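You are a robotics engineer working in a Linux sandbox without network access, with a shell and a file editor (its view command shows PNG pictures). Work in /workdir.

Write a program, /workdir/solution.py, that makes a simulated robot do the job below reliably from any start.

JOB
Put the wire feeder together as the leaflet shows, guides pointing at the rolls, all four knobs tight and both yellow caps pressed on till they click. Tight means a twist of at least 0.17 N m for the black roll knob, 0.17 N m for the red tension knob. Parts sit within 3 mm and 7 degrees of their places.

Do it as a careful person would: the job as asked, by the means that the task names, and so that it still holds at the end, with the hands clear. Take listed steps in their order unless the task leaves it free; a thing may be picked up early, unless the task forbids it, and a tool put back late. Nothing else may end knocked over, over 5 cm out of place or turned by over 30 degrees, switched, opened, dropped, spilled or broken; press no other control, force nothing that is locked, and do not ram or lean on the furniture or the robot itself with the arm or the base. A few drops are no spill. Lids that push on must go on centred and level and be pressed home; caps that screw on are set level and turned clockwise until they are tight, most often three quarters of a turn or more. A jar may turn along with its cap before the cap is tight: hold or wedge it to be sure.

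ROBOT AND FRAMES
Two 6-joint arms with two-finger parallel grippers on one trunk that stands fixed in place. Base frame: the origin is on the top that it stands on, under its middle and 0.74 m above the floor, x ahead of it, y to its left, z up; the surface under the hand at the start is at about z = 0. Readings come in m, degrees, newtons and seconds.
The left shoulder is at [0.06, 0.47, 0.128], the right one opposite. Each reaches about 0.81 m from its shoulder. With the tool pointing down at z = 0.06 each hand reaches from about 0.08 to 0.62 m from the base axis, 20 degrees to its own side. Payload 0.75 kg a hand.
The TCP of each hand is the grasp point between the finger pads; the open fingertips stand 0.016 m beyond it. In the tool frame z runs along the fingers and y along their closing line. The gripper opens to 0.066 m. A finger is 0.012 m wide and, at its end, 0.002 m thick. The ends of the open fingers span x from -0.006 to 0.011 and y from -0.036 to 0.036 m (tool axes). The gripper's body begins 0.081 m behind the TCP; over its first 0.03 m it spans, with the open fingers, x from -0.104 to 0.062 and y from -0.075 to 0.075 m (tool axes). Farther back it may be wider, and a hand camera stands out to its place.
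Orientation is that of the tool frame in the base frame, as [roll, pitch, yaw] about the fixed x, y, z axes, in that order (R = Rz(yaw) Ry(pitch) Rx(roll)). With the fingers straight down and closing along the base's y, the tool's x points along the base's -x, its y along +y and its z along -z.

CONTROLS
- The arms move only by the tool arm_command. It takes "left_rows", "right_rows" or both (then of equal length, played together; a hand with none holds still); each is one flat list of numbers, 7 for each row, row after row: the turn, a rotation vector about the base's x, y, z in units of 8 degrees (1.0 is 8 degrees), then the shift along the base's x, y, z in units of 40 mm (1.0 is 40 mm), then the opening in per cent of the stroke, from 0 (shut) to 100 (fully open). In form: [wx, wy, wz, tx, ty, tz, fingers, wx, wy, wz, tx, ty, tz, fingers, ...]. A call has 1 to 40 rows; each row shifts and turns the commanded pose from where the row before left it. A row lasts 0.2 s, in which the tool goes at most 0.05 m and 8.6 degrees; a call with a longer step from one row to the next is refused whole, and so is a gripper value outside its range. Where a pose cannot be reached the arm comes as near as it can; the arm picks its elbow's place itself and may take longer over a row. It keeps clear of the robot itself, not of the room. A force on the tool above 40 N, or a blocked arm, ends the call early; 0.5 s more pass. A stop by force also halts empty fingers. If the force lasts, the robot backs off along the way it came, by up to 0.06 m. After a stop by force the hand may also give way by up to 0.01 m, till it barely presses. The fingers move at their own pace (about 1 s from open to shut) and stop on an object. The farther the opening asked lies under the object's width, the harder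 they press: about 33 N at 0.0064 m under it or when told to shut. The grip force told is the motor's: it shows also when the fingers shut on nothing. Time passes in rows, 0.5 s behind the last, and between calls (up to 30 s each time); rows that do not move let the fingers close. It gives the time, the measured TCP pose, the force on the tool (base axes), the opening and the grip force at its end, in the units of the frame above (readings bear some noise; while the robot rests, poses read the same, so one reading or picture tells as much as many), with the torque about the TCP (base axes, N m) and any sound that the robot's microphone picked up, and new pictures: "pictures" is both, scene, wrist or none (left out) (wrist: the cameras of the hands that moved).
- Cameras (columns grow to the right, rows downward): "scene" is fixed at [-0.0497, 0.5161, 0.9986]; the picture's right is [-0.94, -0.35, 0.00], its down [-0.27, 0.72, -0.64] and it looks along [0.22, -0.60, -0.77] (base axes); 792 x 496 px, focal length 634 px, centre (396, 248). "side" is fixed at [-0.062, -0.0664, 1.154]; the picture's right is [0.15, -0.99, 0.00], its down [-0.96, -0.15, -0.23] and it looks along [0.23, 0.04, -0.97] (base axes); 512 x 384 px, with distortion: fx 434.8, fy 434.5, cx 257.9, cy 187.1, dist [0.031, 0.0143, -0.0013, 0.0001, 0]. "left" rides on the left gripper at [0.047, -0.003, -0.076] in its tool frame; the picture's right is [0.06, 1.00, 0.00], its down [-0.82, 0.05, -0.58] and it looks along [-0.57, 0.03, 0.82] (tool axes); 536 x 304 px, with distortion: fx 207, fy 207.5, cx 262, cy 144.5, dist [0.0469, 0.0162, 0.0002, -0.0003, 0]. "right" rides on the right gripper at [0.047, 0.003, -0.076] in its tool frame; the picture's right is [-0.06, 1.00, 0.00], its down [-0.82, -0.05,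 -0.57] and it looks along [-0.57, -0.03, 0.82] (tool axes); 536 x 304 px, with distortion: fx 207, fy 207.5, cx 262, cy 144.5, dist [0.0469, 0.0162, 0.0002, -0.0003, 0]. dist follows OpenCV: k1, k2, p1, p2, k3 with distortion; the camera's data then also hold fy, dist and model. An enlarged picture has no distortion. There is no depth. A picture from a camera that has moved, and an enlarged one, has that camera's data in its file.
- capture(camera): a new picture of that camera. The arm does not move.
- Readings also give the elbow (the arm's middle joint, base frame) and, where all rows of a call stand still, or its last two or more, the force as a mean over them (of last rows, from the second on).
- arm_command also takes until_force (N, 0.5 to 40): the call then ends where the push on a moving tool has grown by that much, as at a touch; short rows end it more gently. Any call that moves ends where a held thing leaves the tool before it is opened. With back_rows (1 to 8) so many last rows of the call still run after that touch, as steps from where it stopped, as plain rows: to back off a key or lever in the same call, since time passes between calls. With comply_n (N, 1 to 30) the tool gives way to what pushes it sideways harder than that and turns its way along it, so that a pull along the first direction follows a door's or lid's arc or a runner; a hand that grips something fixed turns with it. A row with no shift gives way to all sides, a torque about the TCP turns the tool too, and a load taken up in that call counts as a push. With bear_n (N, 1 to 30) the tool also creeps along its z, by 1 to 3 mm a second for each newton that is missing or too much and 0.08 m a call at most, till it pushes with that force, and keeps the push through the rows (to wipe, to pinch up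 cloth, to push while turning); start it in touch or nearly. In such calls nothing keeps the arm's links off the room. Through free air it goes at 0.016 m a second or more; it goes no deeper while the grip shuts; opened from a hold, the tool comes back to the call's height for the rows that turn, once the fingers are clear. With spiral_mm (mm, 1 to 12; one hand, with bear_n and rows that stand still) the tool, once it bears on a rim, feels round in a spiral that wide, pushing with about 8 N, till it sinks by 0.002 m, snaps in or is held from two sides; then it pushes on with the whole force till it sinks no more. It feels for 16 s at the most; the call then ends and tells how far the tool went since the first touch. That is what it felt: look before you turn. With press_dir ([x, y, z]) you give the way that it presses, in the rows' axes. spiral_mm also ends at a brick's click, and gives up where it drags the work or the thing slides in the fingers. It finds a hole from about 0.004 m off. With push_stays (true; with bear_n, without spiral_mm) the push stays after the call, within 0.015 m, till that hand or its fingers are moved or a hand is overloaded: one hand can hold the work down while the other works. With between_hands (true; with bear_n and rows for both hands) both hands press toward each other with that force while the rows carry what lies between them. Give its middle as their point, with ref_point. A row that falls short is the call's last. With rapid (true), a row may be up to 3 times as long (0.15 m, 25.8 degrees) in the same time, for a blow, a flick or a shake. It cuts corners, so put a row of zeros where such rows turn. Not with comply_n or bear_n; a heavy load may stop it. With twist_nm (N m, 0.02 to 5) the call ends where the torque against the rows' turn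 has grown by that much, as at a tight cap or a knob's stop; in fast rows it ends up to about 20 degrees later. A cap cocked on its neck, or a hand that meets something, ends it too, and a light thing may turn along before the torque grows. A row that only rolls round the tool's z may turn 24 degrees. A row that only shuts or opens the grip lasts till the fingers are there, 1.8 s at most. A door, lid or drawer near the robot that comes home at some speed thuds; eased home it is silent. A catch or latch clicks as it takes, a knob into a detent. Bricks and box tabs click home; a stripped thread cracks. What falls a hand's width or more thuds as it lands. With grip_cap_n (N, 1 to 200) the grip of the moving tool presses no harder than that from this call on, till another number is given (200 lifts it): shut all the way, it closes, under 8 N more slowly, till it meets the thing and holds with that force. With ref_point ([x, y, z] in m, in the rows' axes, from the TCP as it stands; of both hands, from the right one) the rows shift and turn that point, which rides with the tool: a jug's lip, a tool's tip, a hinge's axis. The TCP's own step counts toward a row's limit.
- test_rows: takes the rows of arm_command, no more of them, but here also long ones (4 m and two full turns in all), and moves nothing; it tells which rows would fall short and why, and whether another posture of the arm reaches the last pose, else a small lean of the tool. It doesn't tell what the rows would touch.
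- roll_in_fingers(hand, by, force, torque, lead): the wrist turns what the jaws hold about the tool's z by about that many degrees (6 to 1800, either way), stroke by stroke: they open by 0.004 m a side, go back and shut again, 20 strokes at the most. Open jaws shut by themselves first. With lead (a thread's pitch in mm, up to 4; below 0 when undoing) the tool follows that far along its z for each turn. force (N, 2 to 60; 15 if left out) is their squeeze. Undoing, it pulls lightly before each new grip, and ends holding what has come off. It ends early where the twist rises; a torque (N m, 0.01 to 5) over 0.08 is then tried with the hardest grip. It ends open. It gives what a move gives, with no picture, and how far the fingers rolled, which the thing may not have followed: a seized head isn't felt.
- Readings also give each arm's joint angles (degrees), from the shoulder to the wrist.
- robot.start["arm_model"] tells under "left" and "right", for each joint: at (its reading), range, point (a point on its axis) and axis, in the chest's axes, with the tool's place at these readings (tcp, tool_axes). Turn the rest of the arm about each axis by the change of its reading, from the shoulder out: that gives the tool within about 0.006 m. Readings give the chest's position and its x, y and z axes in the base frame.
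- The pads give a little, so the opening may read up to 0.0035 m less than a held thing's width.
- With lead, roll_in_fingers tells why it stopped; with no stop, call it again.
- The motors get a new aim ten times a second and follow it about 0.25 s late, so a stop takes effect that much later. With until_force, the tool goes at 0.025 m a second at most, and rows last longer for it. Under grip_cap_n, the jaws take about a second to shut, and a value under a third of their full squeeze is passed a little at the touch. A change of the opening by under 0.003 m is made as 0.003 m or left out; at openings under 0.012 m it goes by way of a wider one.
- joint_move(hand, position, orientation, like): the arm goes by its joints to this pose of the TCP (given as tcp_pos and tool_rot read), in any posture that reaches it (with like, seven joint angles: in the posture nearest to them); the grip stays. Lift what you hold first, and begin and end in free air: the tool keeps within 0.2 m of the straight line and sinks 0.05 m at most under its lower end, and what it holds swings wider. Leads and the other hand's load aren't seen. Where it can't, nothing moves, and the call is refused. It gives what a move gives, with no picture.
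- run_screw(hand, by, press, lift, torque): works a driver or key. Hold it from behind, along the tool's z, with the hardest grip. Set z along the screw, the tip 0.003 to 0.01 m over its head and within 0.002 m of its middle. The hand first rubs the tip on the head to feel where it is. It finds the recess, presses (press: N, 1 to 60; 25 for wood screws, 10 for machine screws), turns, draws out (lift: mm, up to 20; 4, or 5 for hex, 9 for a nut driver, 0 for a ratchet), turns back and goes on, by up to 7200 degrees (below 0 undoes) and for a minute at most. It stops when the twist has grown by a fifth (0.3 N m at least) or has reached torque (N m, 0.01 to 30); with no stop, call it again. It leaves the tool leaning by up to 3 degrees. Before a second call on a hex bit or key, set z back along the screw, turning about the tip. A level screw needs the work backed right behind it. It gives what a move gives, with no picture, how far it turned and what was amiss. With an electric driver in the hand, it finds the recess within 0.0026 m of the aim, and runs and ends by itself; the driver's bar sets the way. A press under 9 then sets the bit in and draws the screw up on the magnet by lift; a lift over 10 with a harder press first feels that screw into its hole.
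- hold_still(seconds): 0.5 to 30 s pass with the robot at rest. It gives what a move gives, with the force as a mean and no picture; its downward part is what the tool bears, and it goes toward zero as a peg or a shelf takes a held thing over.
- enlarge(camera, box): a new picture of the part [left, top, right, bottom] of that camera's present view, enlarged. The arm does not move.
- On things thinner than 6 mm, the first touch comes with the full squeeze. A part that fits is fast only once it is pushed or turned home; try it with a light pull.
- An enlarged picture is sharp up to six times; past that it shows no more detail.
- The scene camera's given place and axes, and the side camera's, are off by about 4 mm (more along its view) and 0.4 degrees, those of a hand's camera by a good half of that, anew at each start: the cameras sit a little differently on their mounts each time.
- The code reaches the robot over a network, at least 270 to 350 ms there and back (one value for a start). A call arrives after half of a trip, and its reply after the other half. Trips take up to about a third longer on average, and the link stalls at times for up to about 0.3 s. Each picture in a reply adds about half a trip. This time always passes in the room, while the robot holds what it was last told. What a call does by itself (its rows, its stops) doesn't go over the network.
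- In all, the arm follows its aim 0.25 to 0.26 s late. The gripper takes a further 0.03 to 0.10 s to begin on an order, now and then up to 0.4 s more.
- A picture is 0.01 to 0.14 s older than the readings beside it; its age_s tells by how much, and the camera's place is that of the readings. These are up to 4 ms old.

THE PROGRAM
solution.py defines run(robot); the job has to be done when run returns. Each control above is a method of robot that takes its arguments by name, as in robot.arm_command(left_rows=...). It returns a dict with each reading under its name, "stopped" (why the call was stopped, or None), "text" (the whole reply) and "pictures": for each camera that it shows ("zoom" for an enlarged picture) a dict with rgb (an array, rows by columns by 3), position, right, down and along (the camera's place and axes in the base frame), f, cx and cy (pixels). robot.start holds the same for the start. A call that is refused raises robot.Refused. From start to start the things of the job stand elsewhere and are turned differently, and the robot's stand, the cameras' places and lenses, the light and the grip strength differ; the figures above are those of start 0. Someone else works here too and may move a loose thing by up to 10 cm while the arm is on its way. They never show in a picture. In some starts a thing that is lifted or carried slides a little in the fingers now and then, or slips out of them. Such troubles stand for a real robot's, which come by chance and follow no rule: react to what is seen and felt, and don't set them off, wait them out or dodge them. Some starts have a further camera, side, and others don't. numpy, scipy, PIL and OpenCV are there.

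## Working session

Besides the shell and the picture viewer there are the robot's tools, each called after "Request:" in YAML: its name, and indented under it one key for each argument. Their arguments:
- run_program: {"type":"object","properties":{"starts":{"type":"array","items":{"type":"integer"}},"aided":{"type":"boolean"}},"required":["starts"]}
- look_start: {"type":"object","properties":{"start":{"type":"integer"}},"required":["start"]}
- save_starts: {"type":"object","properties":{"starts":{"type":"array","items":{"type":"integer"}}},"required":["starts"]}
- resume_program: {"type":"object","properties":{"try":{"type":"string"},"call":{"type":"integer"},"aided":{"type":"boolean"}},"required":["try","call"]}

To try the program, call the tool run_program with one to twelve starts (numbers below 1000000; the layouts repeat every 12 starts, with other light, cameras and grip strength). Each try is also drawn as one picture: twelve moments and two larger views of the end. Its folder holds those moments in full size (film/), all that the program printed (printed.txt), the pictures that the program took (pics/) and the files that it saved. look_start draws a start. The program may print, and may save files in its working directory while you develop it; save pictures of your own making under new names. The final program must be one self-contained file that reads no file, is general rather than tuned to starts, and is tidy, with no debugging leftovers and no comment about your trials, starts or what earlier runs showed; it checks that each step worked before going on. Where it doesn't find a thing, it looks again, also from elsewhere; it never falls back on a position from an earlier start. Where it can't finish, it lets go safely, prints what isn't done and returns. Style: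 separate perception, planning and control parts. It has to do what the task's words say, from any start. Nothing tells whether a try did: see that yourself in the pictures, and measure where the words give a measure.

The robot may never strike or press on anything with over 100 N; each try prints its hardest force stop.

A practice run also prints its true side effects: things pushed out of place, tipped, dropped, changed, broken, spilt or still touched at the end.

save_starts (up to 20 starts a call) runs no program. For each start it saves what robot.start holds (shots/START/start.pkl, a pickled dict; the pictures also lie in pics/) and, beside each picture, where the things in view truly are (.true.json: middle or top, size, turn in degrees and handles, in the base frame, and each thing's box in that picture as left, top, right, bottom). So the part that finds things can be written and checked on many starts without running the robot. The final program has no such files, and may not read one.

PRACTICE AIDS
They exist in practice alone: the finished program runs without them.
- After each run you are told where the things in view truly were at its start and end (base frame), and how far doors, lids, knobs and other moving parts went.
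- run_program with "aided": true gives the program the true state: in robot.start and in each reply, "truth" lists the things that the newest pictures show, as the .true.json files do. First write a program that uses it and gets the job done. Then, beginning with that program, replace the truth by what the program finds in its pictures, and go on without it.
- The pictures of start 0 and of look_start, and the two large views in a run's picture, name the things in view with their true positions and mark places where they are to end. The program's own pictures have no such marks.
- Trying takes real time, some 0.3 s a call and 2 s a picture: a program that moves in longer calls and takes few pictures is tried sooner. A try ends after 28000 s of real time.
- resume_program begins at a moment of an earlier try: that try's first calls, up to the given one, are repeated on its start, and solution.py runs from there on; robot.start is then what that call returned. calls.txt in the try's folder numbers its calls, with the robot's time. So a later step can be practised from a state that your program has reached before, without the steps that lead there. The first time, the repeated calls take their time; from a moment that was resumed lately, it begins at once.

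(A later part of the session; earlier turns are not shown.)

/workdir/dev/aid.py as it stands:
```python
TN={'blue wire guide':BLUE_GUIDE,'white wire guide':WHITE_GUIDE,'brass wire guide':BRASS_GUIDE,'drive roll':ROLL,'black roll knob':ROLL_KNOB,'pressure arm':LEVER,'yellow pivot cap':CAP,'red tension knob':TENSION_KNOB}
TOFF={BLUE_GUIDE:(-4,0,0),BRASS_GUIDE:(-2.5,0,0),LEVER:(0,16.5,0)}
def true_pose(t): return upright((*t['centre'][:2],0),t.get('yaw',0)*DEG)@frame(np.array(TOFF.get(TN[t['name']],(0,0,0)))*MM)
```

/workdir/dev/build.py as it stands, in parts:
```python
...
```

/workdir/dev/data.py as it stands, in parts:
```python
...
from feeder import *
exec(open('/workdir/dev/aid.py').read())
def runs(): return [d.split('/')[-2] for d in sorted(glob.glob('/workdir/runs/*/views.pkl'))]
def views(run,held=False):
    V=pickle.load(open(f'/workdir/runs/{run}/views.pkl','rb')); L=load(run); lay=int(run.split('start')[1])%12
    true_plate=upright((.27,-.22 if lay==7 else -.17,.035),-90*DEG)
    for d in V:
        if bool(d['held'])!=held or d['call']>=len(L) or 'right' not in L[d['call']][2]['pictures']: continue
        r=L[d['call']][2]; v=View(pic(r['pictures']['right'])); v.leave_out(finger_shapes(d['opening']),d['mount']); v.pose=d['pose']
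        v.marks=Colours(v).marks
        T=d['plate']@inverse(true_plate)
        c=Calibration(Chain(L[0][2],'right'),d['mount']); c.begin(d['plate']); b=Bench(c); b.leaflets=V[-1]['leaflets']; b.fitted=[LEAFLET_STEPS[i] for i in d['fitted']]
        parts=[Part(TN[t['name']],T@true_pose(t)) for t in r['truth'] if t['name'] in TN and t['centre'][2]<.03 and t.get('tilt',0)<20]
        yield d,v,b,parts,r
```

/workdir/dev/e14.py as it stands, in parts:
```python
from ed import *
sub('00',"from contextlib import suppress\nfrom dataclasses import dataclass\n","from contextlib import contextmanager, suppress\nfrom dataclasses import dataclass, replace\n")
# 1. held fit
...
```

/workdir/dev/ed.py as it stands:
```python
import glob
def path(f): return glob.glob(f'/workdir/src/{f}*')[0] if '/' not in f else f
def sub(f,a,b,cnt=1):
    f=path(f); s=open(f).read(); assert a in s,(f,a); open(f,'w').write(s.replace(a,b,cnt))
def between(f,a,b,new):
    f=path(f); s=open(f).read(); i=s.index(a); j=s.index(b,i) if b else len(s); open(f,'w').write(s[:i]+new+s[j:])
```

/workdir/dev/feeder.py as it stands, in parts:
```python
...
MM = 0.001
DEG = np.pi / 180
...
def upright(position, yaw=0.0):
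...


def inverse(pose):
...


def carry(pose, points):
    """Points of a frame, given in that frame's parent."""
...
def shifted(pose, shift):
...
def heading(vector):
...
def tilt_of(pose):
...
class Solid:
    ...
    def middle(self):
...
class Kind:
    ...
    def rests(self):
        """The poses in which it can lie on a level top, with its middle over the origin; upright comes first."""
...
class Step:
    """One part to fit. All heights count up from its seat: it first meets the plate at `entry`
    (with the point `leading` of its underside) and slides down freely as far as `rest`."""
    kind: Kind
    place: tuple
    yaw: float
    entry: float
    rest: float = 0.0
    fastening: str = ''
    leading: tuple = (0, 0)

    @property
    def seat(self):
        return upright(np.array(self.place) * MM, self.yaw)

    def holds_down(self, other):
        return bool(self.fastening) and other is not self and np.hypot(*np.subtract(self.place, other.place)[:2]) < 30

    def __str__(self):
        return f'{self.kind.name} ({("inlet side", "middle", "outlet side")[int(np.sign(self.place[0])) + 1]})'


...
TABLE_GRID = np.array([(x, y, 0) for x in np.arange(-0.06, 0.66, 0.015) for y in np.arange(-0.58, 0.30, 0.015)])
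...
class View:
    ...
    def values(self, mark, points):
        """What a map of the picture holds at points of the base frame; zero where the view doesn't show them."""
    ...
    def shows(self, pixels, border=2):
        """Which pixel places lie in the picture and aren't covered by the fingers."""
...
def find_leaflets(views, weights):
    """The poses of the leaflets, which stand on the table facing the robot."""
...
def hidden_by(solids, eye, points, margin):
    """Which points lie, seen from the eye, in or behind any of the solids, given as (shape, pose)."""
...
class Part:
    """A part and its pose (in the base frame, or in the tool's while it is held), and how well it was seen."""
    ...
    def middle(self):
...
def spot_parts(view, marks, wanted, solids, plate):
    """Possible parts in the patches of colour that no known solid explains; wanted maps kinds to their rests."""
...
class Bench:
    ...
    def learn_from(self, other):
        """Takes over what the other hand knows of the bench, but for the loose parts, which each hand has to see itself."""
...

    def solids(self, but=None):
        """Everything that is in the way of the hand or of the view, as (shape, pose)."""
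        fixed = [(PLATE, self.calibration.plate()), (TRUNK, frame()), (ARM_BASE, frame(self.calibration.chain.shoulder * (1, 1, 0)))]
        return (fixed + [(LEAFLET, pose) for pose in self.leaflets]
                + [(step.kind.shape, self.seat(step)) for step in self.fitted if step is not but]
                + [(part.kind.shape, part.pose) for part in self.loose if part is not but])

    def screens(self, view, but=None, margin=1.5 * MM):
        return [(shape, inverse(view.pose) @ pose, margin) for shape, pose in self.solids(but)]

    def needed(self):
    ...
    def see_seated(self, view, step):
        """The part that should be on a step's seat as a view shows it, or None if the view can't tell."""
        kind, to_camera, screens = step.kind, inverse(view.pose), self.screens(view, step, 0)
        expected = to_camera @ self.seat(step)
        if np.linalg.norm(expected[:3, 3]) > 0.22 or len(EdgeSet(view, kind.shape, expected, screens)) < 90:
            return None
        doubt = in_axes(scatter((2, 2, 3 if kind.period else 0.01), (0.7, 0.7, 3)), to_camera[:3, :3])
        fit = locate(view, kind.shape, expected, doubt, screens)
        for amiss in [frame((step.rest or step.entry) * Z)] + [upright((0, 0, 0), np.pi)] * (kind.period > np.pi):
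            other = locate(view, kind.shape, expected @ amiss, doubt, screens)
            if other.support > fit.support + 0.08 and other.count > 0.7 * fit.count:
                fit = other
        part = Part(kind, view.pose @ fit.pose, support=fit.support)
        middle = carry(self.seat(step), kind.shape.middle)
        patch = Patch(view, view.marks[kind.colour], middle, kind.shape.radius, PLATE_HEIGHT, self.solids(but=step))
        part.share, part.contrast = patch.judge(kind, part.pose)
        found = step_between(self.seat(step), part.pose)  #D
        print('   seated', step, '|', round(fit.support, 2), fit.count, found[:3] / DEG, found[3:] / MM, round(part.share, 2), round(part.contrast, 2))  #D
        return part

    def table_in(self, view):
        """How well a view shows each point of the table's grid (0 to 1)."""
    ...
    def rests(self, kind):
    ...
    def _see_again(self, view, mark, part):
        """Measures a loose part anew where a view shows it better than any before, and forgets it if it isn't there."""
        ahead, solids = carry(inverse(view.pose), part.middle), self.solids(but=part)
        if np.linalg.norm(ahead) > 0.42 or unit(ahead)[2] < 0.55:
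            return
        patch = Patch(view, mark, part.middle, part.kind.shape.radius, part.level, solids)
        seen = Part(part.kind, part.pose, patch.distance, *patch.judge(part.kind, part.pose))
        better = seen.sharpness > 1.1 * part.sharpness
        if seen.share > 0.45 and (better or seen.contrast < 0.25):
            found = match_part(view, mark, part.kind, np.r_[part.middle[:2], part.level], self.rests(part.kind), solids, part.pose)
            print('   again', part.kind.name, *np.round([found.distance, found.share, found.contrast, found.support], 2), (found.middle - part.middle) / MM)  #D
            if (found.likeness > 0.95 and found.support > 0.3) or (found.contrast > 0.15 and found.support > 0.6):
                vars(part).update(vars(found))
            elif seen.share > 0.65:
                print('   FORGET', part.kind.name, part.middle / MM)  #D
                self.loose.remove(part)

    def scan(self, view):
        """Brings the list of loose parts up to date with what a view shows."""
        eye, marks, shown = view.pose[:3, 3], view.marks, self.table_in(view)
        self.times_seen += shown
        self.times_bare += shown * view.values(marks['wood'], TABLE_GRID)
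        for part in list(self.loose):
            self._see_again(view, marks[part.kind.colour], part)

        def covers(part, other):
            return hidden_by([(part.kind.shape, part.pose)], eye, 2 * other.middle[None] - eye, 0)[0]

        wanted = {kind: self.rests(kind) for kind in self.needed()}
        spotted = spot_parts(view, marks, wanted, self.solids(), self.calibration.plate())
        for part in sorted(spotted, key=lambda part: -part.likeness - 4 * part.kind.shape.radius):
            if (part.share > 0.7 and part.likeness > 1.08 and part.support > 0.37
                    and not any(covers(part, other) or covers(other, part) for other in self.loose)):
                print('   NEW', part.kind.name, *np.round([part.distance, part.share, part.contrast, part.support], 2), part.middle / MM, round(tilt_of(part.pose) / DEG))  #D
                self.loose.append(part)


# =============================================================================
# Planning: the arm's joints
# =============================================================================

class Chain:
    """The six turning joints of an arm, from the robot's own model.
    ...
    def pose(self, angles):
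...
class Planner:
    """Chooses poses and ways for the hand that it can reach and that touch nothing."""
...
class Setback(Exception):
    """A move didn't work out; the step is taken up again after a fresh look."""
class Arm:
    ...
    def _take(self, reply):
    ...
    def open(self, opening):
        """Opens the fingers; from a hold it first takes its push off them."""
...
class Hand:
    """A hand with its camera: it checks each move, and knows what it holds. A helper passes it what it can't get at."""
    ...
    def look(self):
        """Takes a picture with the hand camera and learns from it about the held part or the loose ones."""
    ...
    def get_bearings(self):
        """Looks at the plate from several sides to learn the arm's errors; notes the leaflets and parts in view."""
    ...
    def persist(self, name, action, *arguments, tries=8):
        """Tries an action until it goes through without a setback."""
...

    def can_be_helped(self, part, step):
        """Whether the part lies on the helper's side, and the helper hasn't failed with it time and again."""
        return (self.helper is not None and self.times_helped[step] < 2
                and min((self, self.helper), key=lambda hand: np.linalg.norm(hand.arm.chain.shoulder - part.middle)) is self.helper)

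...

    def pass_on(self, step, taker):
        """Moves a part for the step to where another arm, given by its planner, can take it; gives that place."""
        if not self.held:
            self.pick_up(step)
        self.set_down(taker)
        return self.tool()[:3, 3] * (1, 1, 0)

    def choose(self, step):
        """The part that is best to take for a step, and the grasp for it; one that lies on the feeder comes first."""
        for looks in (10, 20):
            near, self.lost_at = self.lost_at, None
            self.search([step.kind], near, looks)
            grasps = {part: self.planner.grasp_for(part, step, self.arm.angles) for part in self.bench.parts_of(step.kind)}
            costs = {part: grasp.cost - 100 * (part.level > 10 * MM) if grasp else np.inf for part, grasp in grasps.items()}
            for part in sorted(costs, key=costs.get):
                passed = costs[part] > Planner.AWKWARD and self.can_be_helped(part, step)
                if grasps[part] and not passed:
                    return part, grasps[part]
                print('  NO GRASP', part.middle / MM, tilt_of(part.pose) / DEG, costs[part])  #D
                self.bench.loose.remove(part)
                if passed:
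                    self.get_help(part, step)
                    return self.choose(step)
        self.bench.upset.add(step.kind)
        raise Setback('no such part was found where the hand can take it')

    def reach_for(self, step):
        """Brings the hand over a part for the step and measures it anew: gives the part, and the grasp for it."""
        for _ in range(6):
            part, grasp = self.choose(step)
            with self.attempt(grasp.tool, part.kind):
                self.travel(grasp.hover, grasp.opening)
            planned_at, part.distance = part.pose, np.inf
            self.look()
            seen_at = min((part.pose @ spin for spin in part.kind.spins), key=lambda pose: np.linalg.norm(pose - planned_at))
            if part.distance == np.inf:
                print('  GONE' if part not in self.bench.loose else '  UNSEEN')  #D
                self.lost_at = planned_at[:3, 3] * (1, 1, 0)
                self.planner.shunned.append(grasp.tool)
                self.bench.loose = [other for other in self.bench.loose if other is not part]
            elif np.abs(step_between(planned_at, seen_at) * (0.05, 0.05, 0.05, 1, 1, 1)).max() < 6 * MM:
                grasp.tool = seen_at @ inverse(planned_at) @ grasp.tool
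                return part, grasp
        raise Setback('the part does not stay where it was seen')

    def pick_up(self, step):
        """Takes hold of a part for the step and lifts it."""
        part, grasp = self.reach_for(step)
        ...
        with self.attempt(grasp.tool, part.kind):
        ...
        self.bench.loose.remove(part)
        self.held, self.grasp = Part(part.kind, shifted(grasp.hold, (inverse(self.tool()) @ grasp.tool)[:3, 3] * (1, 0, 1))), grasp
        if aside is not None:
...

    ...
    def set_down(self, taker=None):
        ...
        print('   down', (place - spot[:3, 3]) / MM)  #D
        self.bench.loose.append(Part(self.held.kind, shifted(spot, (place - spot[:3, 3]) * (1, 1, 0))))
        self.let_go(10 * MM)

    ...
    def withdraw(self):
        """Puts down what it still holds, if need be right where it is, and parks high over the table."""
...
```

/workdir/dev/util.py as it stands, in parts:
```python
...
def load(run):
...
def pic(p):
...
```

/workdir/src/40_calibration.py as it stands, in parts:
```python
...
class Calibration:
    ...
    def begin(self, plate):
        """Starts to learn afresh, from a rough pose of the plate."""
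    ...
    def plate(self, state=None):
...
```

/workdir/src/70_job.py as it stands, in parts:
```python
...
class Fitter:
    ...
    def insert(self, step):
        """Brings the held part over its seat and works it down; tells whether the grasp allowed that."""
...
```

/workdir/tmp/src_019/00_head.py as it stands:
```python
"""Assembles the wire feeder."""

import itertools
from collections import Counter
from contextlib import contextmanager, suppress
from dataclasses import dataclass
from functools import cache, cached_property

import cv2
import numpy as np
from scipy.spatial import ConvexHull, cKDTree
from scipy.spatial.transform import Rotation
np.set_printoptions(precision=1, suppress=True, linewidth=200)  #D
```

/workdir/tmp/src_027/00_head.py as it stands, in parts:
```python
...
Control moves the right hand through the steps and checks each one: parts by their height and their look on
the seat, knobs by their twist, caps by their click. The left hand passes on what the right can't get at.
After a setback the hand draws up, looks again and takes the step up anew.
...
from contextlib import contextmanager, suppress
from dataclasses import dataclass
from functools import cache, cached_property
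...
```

```bash
cd /workdir/dev; cat > /tmp/e.py <<'EOF'
import sys; sys.path.insert(0,'/workdir/dev')
from ed import *
sub('45','def solids(self, but=None):','def solids(self, but=()):')
sub('45','for step in self.fitted if step is not but]','for step in self.fitted if step not in but]')
sub('45','for part in self.loose if part is not but])','for part in self.loose if part not in but])')
sub('45','def screens(self, view, but=None,','def screens(self, view, but=(),')
sub('45','self.screens(view, step, 0)','self.screens(view, [step], 0)')
sub('45','self.solids(but=step)','self.solids(but=[step])')
sub('45','self.solids(but=part)','self.solids(but=[part])')
sub('55','solids(but=part)','solids(but=[part])',2)
between('45','    def scan(self, view):',None,'''    def scan(self, view):
        """Brings the list of loose parts up to date with what a view shows.

        A part that stands out poorly may be a piece of another, and gives way to one that explains its place better.
        """
        eye, marks, shown = view.pose[:3, 3], view.marks, self.table_in(view)
        self.times_seen += shown
        self.times_bare += shown * view.values(marks['wood'], TABLE_GRID)
        for part in list(self.loose):
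            self._see_again(view, marks[part.kind.colour], part)

        def covers(part, other):
            return hidden_by([(part.kind.shape, part.pose)], eye, 2 * other.middle[None] - eye, 0)[0]

        wanted = {kind: self.rests(kind) for kind in self.needed()}
        doubtful = [part for part in self.loose if part.contrast < 0.7]
        spotted = spot_parts(view, marks, wanted, self.solids(but=doubtful), self.calibration.plate())
        for part in sorted(spotted, key=lambda part: -part.merit):
            rivals = [other for other in self.loose if covers(part, other) or covers(other, part)]
            if (part.share > 0.7 and part.likeness > 1.08 and part.support > 0.37
                    and all(other in doubtful and other.kind is not part.kind and other.merit < part.merit for other in rivals)):
                print('   NEW', part.kind.name, *np.round([part.distance, part.share, part.contrast, part.support], 2), part.middle / MM, round(tilt_of(part.pose) / DEG))  #D
                if rivals: print('   OUSTS', [(other.kind.name, other.middle / MM) for other in rivals], part.kind.name)  #D
                self.loose = [other for other in self.loose if other not in rivals] + [part]
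''')
sub('38','''    @property
    def sharpness(self):''','''    @property
    def merit(self):
        """How well it explains its place in a picture; a large part explains more than a small one."""
        return self.likeness + 4 * self.kind.shape.radius

    @property
    def sharpness(self):''')
sub('65','if part.distance == np.inf:','if part.distance == np.inf or part not in self.bench.loose:')
between('65','    def can_be_helped(self, part, step):','    def pass_on','''    def can_be_helped(self, step):
        """Whether there is a helper that hasn't failed at this step time and again."""
        return self.helper is not None and self.times_helped[step] < 2

    def distance_to(self, part):
        return np.linalg.norm(part.middle - self.arm.chain.shoulder)

    def get_help(self, step, near=None):
        """Stands back while the helper finds a part for the step and moves it to where this hand can take it."""
        print('  HELP', near, 'call', len(self.arm.robot.log) - 1)  #D
        helper = self.helper
        self.times_helped[step] += 1
        self.withdraw()
        helper.bench.learn_from(self.bench)
        helper.calibration.begin(self.calibration.plate())
        self.lost_at = helper.lost_at = near
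        try:
            helper.persist('finding the feeder', helper.get_bearings, tries=2)
            self.lost_at = helper.persist(step, helper.pass_on, step, self.planner, tries=4)
        finally:
            helper.withdraw()

''')
between('65','                passed = costs[part] >','    def reach_for','''                passed = (costs[part] > Planner.AWKWARD and self.can_be_helped(step)
                          and self.helper.distance_to(part) < self.distance_to(part))
                if grasps[part] and not passed:
                    return part, grasps[part]
                print('  NO GRASP', part.middle / MM, tilt_of(part.pose) / DEG, costs[part])  #D
                self.bench.loose.remove(part)
                if passed:
                    self.get_help(step, part.middle * (1, 1, 0))
                    return self.choose(step)
        if step.kind in self.bench.upset and self.can_be_helped(step):
            self.get_help(step)
            return self.choose(step)
        self.bench.upset.add(step.kind)
        raise Setback('no such part was found where the hand can take it')

''')
sub('00','from dataclasses import dataclass','from dataclasses import dataclass, replace')
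sub('00','The left hand passes on what the right can\'t get at.','The left hand passes on what the right can\'t find or get at.')
sub('65','self.held, self.grasp = Part(part.kind, shifted(grasp.hold,','self.held, self.grasp = replace(part, pose=shifted(grasp.hold,')
sub('65','self.bench.loose.append(Part(self.held.kind, shifted(spot, (place - spot[:3, 3]) * (1, 1, 0))))','self.bench.loose.append(replace(self.held, pose=shifted(spot, (place - spot[:3, 3]) * (1, 1, 0)), distance=np.inf))')
EOF
python3 /tmp/e.py; python3 build.py; head -14 ../src/00_head.py; cat > s7.py <<'EOF'
"""replays the scans of logged runs in order; reports ousting and false parts"""
import os; os.environ['OPENBLAS_NUM_THREADS']='1'
from data import *
import io, contextlib, time
np.set_printoptions(precision=0)
for run in sys.argv[1:]:
    loose=[]; out=io.StringIO(); t=time.time(); n=0; allp=[]
    for d,v,b,parts,r in views(run):
        if len(d['fitted'])>=5: break
        n+=1
        if n<=1: continue
        b.loose=loose; allp+=parts
        with contextlib.redirect_stdout(out): b.scan(v)
        loose=b.loose
    bad=[(p.kind.name,p.middle/MM) for p in loose if not any(q.kind is p.kind and np.linalg.norm(q.middle-p.middle)<.02 for q in allp)]
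    print(run,n,'%.0fs'%(time.time()-t),[l for l in out.getvalue().splitlines() if 'OUSTS' in l],'false',bad,flush=True)
EOF
sed -n 1,200p spot3.py | head -40
```

```text
"""Puts the wire feeder together in the leaflet's order: guides, drive rolls, roll knobs, pressure arms, caps, tension knobs.

Perception fits solid models of the feeder and its parts to the edges and colours in the hand camera's
pictures. The feeder's plate also serves as a gauge, from which the errors of the arm and its camera are learnt.

Planning chooses grasps, routes and places to look from that the arm can reach and that touch nothing.

Control moves the right hand through the steps and checks each one: parts by their height and their look on
the seat, knobs by their twist, caps by their click. The left hand passes on what the right can't find or get at.
After a setback the hand draws up, looks again and takes the step up anew.

Lengths are in metres and angles in radians unless a section says otherwise; a pose is a 4 x 4 matrix.
"""

from data import *
O=sum((pickle.load(open(f'../tmp/spot{i}.pkl','rb')) for i in (0,1)),[])
Fa=[o for o in O if o['share']>.8 and o['off']>45]; Fa.sort(key=lambda o:-o['contrast']-o['support'])
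T=[o for o in O if o['share']>.8 and o['off']<14 and o['near']==o['kind'] and o['distance']<.36]; T.sort(key=lambda o:o['contrast']+o['support'])
ims=[];lab=[];K={k.name:k for k in TN.values()}
for o in Fa[:16]+T[:8]:
    V=[d for d in pickle.load(open(f'/workdir/runs/{o["run"]}/views.pkl','rb')) if d['call']==o['call']][0]
    v=View(pic(load(o['run'])[o['call']][2]['pictures']['right'])); v.pose=V['pose']; x,y=o['px']
    ims.append(overlay(v,[(K[o['kind']].shape,inverse(v.pose)@o['pose'])],3,(x-40,y-35,x+40,y+35),1.4)); lab.append(f"{o['run'][-3:]} {o['call']} {o['kind'][:5]} c{o['contrast']:.2f} s{o['support']:.2f} d{o['distance']:.2f} sh{o['share']:.2f}")
mont(ims,'../tmp/a.png',6,labels=lab)
```

```bash
cd /workdir/dev; R=$(ls -d ../runs/028_* ../runs/026_* ../runs/021_* ../runs/017_* ../runs/018_* ../runs/016_* 2>/dev/null| sed 's/.*runs\///'); echo $R | tr ' ' '\n' | xargs -P2 -n4 python3 s7.py 2>&1 | cut -c1-260
```

```text
018_start38 18 10s [] false []
018_start27 16 12s [] false []
018_start41 15 9s [] false []
018_start35 11 9s [] false []
018_start42 16 9s [] false []
018_start36 12 8s [] false []
018_start37 14 10s [] false []
018_start54 17 12s [] false []
021_start103 18 14s [] false []
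018_start56 17 15s [] false []
021_start108 10 8s [] false []
018_start66 17 12s [] false []
021_start110 23 15s [] false []
018_start68 17 13s [] false []
021_start111 10 8s [] false []
018_start78 17 12s [] false []
021_start112 14 14s [] false []
021_start116 18 14s [] false []
021_start113 15 10s [] false []
021_start117 13 9s [] false []
021_start114 17 9s [] false []
021_start115 16 13s [] false []
026_start19 37 67s [] false []
026_start68 39 82s [] false [('black roll knob', array([312.,  27.,   9.]))]
026_start26 36 58s ["   OUSTS [('drive roll', array([ 133., -344.,    7.]))] pressure arm"] false [('white guide', array([ 488., -229.,   15.])), ('yellow cap', array([75., 59.,  8.])), ('red tension knob', array([276.,  53.,  16.])), ('yellow cap', array([190
028_start146 28 25s [] false []
026_start73 37 57s [] false [('red tension knob', array([358., 115.,  16.]))]
028_start152 27 20s [] false [('white guide', array([ 481., -197.,   15.]))]
026_start9 36 49s [] false [('white guide', array([ 473., -233.,   15.])), ('red tension knob', array([194.,  90.,  16.])), ('pressure arm', array([292.,  39.,  12.]))]
028_start143 26 22s [] false []
```

```bash
cd /workdir/dev; cat > s8.py <<'EOF'
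"""faithful replay of the survey, then all later empty-handed pictures up to the first knob"""
import os; os.environ['OPENBLAS_NUM_THREADS']='1'
from data import *
import io, contextlib, time
np.set_printoptions(precision=0)
for run in sys.argv[1:]:
    L=load(run); V=pickle.load(open(f'/workdir/runs/{run}/views.pkl','rb')); lay=int(run.split('start')[1])%12
    class R: start={**L[0][2],'pictures':{c:pic(p) for c,p in L[0][2]['pictures'].items()}}
    h=Hand(R,'right'); c=h.calibration; c.begin(V[0]['first']); out=io.StringIO(); t=time.time()
    end=min(d['call'] for d in V if d['held'])
    caps=iter([i for i,e in enumerate(L) if e[0]=='capture' and i<end])
    def picture():
        i=next(caps); h.arm._take(L[i-1][2]); return pic(L[i][2]['pictures']['right'])
    h.arm.picture=picture; h.travel=lambda *a:None
    with contextlib.redirect_stdout(out):
        h.get_bearings()
        with contextlib.suppress(StopIteration):
            while True: h.look()
    true_plate=upright((.27,-.22 if lay==7 else -.17,.035),-90*DEG); T=c.plate()@inverse(true_plate)
    truth=[Part(TN[t['name']],T@true_pose(t)) for e in L[:end] for t in e[2].get('truth',[]) if t['name'] in TN]
    bad=[(p.kind.name,p.middle/MM) for p in h.bench.loose if not any(q.kind is p.kind and np.linalg.norm(q.middle-p.middle)<.02 for q in truth)]
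    lf=max([carry(inverse(T)@p,(0,.0955,0))[:2]/MM for p in h.bench.leaflets],key=lambda x:x[1])-(559,290 if lay==7 else 340)
    txt=out.getvalue().splitlines()
    print(run,'%.0fs'%(time.time()-t),'frame %.1f'%(heading(T[:3,0])/DEG),'leaflet',lf,[round(sum(eval(l[l.index('['):]))) for l in txt if 'gauge' in l.lower()],len(h.bench.loose),[l for l in txt if 'OUSTS' in l],'false',bad,flush=True)
EOF
R=$(ls -d ../runs/028_* ../runs/024_* ../runs/021_* ../runs/018_* ../runs/019_* 2>/dev/null| sed 's/.*runs\///'); echo $R | tr ' ' '\n' | xargs -P2 -n4 python3 s8.py 2>&1 | cut -c1-260
```

```text
018_start27 12s frame 0.4 leaflet [-0. -3.] [5] 13 [] false []
018_start38 13s frame 0.5 leaflet [ 5. -8.] [8] 13 [] false []
018_start41 11s frame 0.2 leaflet [ 1. -1.] [9] 13 [] false []
018_start35 13s frame 1.2 leaflet [ 0. -4.] [7] 13 [] false []
018_start42 10s frame 1.0 leaflet [ -6. -15.] [13] 12 [] false []
018_start36 13s frame 0.3 leaflet [ 1. -2.] [8] 13 [] false []
018_start37 11s frame 0.0 leaflet [ 1. -2.] [5] 13 [] false []
018_start54 14s frame 1.6 leaflet [ 2. -2.] [11] 14 [] false [('black roll knob', array([ 252., -219.,   44.]))]
018_start56 13s frame 0.7 leaflet [  1. -14.] [12] 13 [] false []
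019_start25 15s frame 0.2 leaflet [ 0. -2.] [8] 13 [] false []
018_start66 15s frame 1.2 leaflet [-2. -3.] [11] 13 [] false []
019_start26 16s frame -0.6 leaflet [-2.  1.] [8] 13 [] false []
018_start68 17s frame 0.3 leaflet [-1. -5.] [12] 13 [] false []
019_start29 18s frame 0.1 leaflet [  3. -12.] [24] 13 [] false []
018_start78 16s frame 1.7 leaflet [ 0. -3.] [22] 13 [] false []
019_start31 15s frame 0.3 leaflet [ 7. -1.] [10] 13 [] false []
019_start33 15s frame 0.6 leaflet [-1. -5.] [14] 13 [] false []
019_start48 12s frame 0.2 leaflet [0. 1.] [6] 13 [] false []
019_start51 14s frame 0.9 leaflet [  2. -15.] [12] 13 [] false []
019_start45 16s frame 0.4 leaflet [-1. -7.] [6] 13 [] false []
019_start46 13s frame 0.5 leaflet [ 1. -3.] [7] 13 [] false []
021_start103 18s frame 2.1 leaflet [  3. -31.] [6] 13 [] false []
019_start47 14s frame 0.4 leaflet [-0. -5.] [9] 13 ["   OUSTS [('white guide', array([ 191., -135.,   15.]))] pressure arm"] false []
021_start108 12s frame 0.8 leaflet [ 4. -1.] [6] 13 [] false []
021_start114 15s frame 1.8 leaflet [ -4. -20.] [6] 13 [] false []
021_start110 22s frame 0.2 leaflet [-1. -5.] [10] 13 ["   OUSTS [('black roll knob', array([ 429., -332.,    9.]))] pressure arm"] false []
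021_start115 17s frame 0.1 leaflet [ 1. -8.] [8] 13 [] false []
021_start111 13s frame 0.5 leaflet [-2. -6.] [8] 13 [] false []
021_start116 16s frame 1.3 leaflet [ -3. -20.] [7] 13 [] false []
021_start112 17s frame 1.0 leaflet [ -2. -11.] [9] 13 [] false []
021_start117 14s frame 0.5 leaflet [-3. -7.] [6] 13 [] false []
021_start113 19s frame 0.9 leaflet [ 13. -29.] [6] 13 [] false []
024_start131 15s frame 0.7 leaflet [ 2. -1.] [4] 13 [] false []
028_start152 20s frame 0.8 leaflet [ -2. -16.] [16] 13 [] false []
024_start138 13s frame 1.7 leaflet [-2. -1.] [18] 13 [] false []
028_start143 17s frame 1.0 leaflet [  3. -10.] [6] 13 [] false []
028_start146 20s frame 0.3 leaflet [8. 1.] [8] 13 ["   OUSTS [('black roll knob', array([ 428., -331.,    9.]))] pressure arm"] false []
```

```bash
cd /workdir/dev; cat > s9.py <<'EOF'
import os; os.environ['OPENBLAS_NUM_THREADS']='1'
from data import *
import io, contextlib, time
np.set_printoptions(precision=0)
for run in sys.argv[1:]:
    L=load(run); V=pickle.load(open(f'/workdir/runs/{run}/views.pkl','rb')); lay=int(run.split('start')[1])%12
    class R: start={**L[0][2],'pictures':{c:pic(p) for c,p in L[0][2]['pictures'].items()}}
    h=Hand(R,'right'); c=h.calibration; c.begin(V[0]['first']); out=io.StringIO()
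    end=min(d['call'] for d in V if d['held'])
    caps=iter([i for i,e in enumerate(L) if e[0]=='capture' and i<end])
    def picture():
        i=next(caps); h.arm._take(L[i-1][2]); return pic(L[i][2]['pictures']['right'])
    h.arm.picture=picture; h.travel=lambda *a:None; own=[]; h.bench.scan=own.append
    true_plate=upright((.27,-.22 if lay==7 else -.17,.035),-90*DEG)
    def err(ls):
        T=c.plate()@inverse(true_plate)
        return max([carry(inverse(T)@p,(0,.0955,0))[:2]/MM for p in ls],key=lambda x:x[1])-(559,290 if lay==7 else 340)
    with contextlib.redirect_stdout(out):
        h.get_bearings()
        with contextlib.suppress(StopIteration):
            while True: h.look()
        t=time.time(); a=find_leaflets(own+h.fixed_views,[1]*len(own)+[.3]*len(h.fixed_views)); t=time.time()-t
        b=find_leaflets(own[:5],[1]*5)
        f=find_leaflets(h.fixed_views,[1]*len(h.fixed_views))
    print(run,len(own),'now',err(h.bench.leaflets),'all',err(a),'%.1fs'%t,'own5',len(b),err(b),'fixed (true frame)',err([c.plate()@inverse(true_plate)@p for p in f]),flush=True)
EOF
echo 018_start42 018_start56 018_start68 019_start29 019_start51 021_start103 021_start114 021_start116 021_start113 028_start152 028_start143 021_start112| tr ' ' '\n' | xargs -P2 -n3 python3 s9.py 2>&1 | cut -c1-260
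```

```text
019_start29 10 now [  3. -12.] all [  1. -12.] 1.8s own5 2 [-1.  8.] fixed (true frame) [-2.  0.]
018_start42 9 now [ -6. -15.] all [ -7. -15.] 1.5s own5 2 [-1.  2.] fixed (true frame) [-24. -17.]
019_start51 11 now [  2. -15.] all [-0. -3.] 1.7s own5 2 [1. 2.] fixed (true frame) [-2. -8.]
018_start56 10 now [  1. -14.] all [ 2. -4.] 1.8s own5 2 [ 1. -1.] fixed (true frame) [-4. -8.]
018_start68 10 now [-1. -5.] all [ 0. -3.] 1.0s own5 2 [-1.  6.] fixed (true frame) [ 8. -9.]
021_start103 13 now [  3. -31.] all [-0. -0.] 1.5s own5 2 [-0.  3.] fixed (true frame) [-11.  -6.]
021_start114 10 now [ -4. -20.] all [-1. -2.] 0.9s own5 2 [-2. -2.] fixed (true frame) [-12.  -5.]
028_start152 15 now [ -2. -16.] all [-2. -2.] 2.2s own5 2 [-3. 10.] fixed (true frame) [3. 7.]
021_start116 11 now [ -3. -21.] all [-1. -3.] 1.6s own5 2 [0. 0.] fixed (true frame) [-1. -9.]
028_start143 18 now [  3. -10.] all [-0. -0.] 1.7s own5 2 [-2.  7.] fixed (true frame) [-2. -6.]
021_start112 9 now [ -2. -11.] all [ 1. -1.] 0.9s own5 2 [-0.  3.] fixed (true frame) [ 0. -2.]
021_start113 10 now [ 13. -29.] all [1. 3.] 1.4s own5 2 [2. 2.] fixed (true frame) [ -3. -12.]
```

```bash
cd /workdir/dev; sed -e "s/t=time.time(); a=find_leaflets(own+h.fixed_views,\[1\]\*len(own)+\[.3\]\*len(h.fixed_views))/t=time.time(); a=find_leaflets(own[:5]+h.fixed_views,[3]*5+[.3]*len(h.fixed_views))/" -e "s/b=find_leaflets(own\[:5\],\[1\]\*5)/b=find_leaflets(own[:5]+[h.bench.take_in(*h.first_shot,least_support=1.0)]+h.fixed_views,[3]*6+[.3]*len(h.fixed_views))/" -e "s/f=find_leaflets(h.fixed_views,\[1\]\*len(h.fixed_views))/f=[true_plate@inverse(c.plate())@p for p in find_leaflets(own[:5]+h.fixed_views,[10]*5+[.3]*len(h.fixed_views))]/" s9.py > s10.py
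echo 018_start42 018_start56 018_start68 019_start29 019_start51 021_start103 021_start114 021_start116 021_start113 028_start152 028_start143 021_start112| tr ' ' '\n' | xargs -P2 -n3 python3 s10.py 2>&1 | cut -c1-260
```

```text
019_start29 10 now [  3. -12.] all [0. 6.] 0.8s own5 2 [-0.  6.] fixed (true frame) [-1.  5.]
018_start42 9 now [ -6. -15.] all [-1.  0.] 0.9s own5 2 [-1.  0.] fixed (true frame) [-2. -0.]
018_start56 10 now [  1. -14.] all [ 1. -4.] 0.6s own5 2 [-0. -6.] fixed (true frame) [ 0. -1.]
019_start51 11 now [  2. -15.] all [ 1. -2.] 0.9s own5 2 [ 1. -2.] fixed (true frame) [-0. -1.]
018_start68 10 now [-1. -5.] all [-1. -3.] 0.5s own5 2 [-2. -3.] fixed (true frame) [-0.  5.]
021_start103 13 now [  3. -31.] all [-0.  2.] 0.9s own5 2 [0. 5.] fixed (true frame) [-1.  2.]
021_start114 10 now [ -4. -20.] all [-1. -3.] 0.4s own5 2 [-1. -3.] fixed (true frame) [-2. -1.]
021_start116 11 now [ -3. -21.] all [0. 1.] 0.6s own5 2 [-1. -1.] fixed (true frame) [-0.  0.]
028_start152 15 now [ -2. -16.] all [-2. 11.] 0.9s own5 2 [-3. 10.] fixed (true frame) [-3.  9.]
021_start113 10 now [ 13. -29.] all [1. 2.] 0.8s own5 2 [1. 3.] fixed (true frame) [2. 3.]
028_start143 18 now [  3. -10.] all [-1. -0.] 0.8s own5 2 [-1. -0.] fixed (true frame) [-1.  1.]
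021_start112 9 now [ -2. -11.] all [-0. -1.] 0.8s own5 2 [-0. -2.] fixed (true frame) [-1.  2.]
```

```bash
cd /workdir/dev; python3 -c "
from ed import *
sub('65','[1.0] * len(own_views) + [0.3]','[3.0] * len(own_views) + [0.3]')"; cd ..; python3 dev/build.py dev
```

```text
(no output)
```

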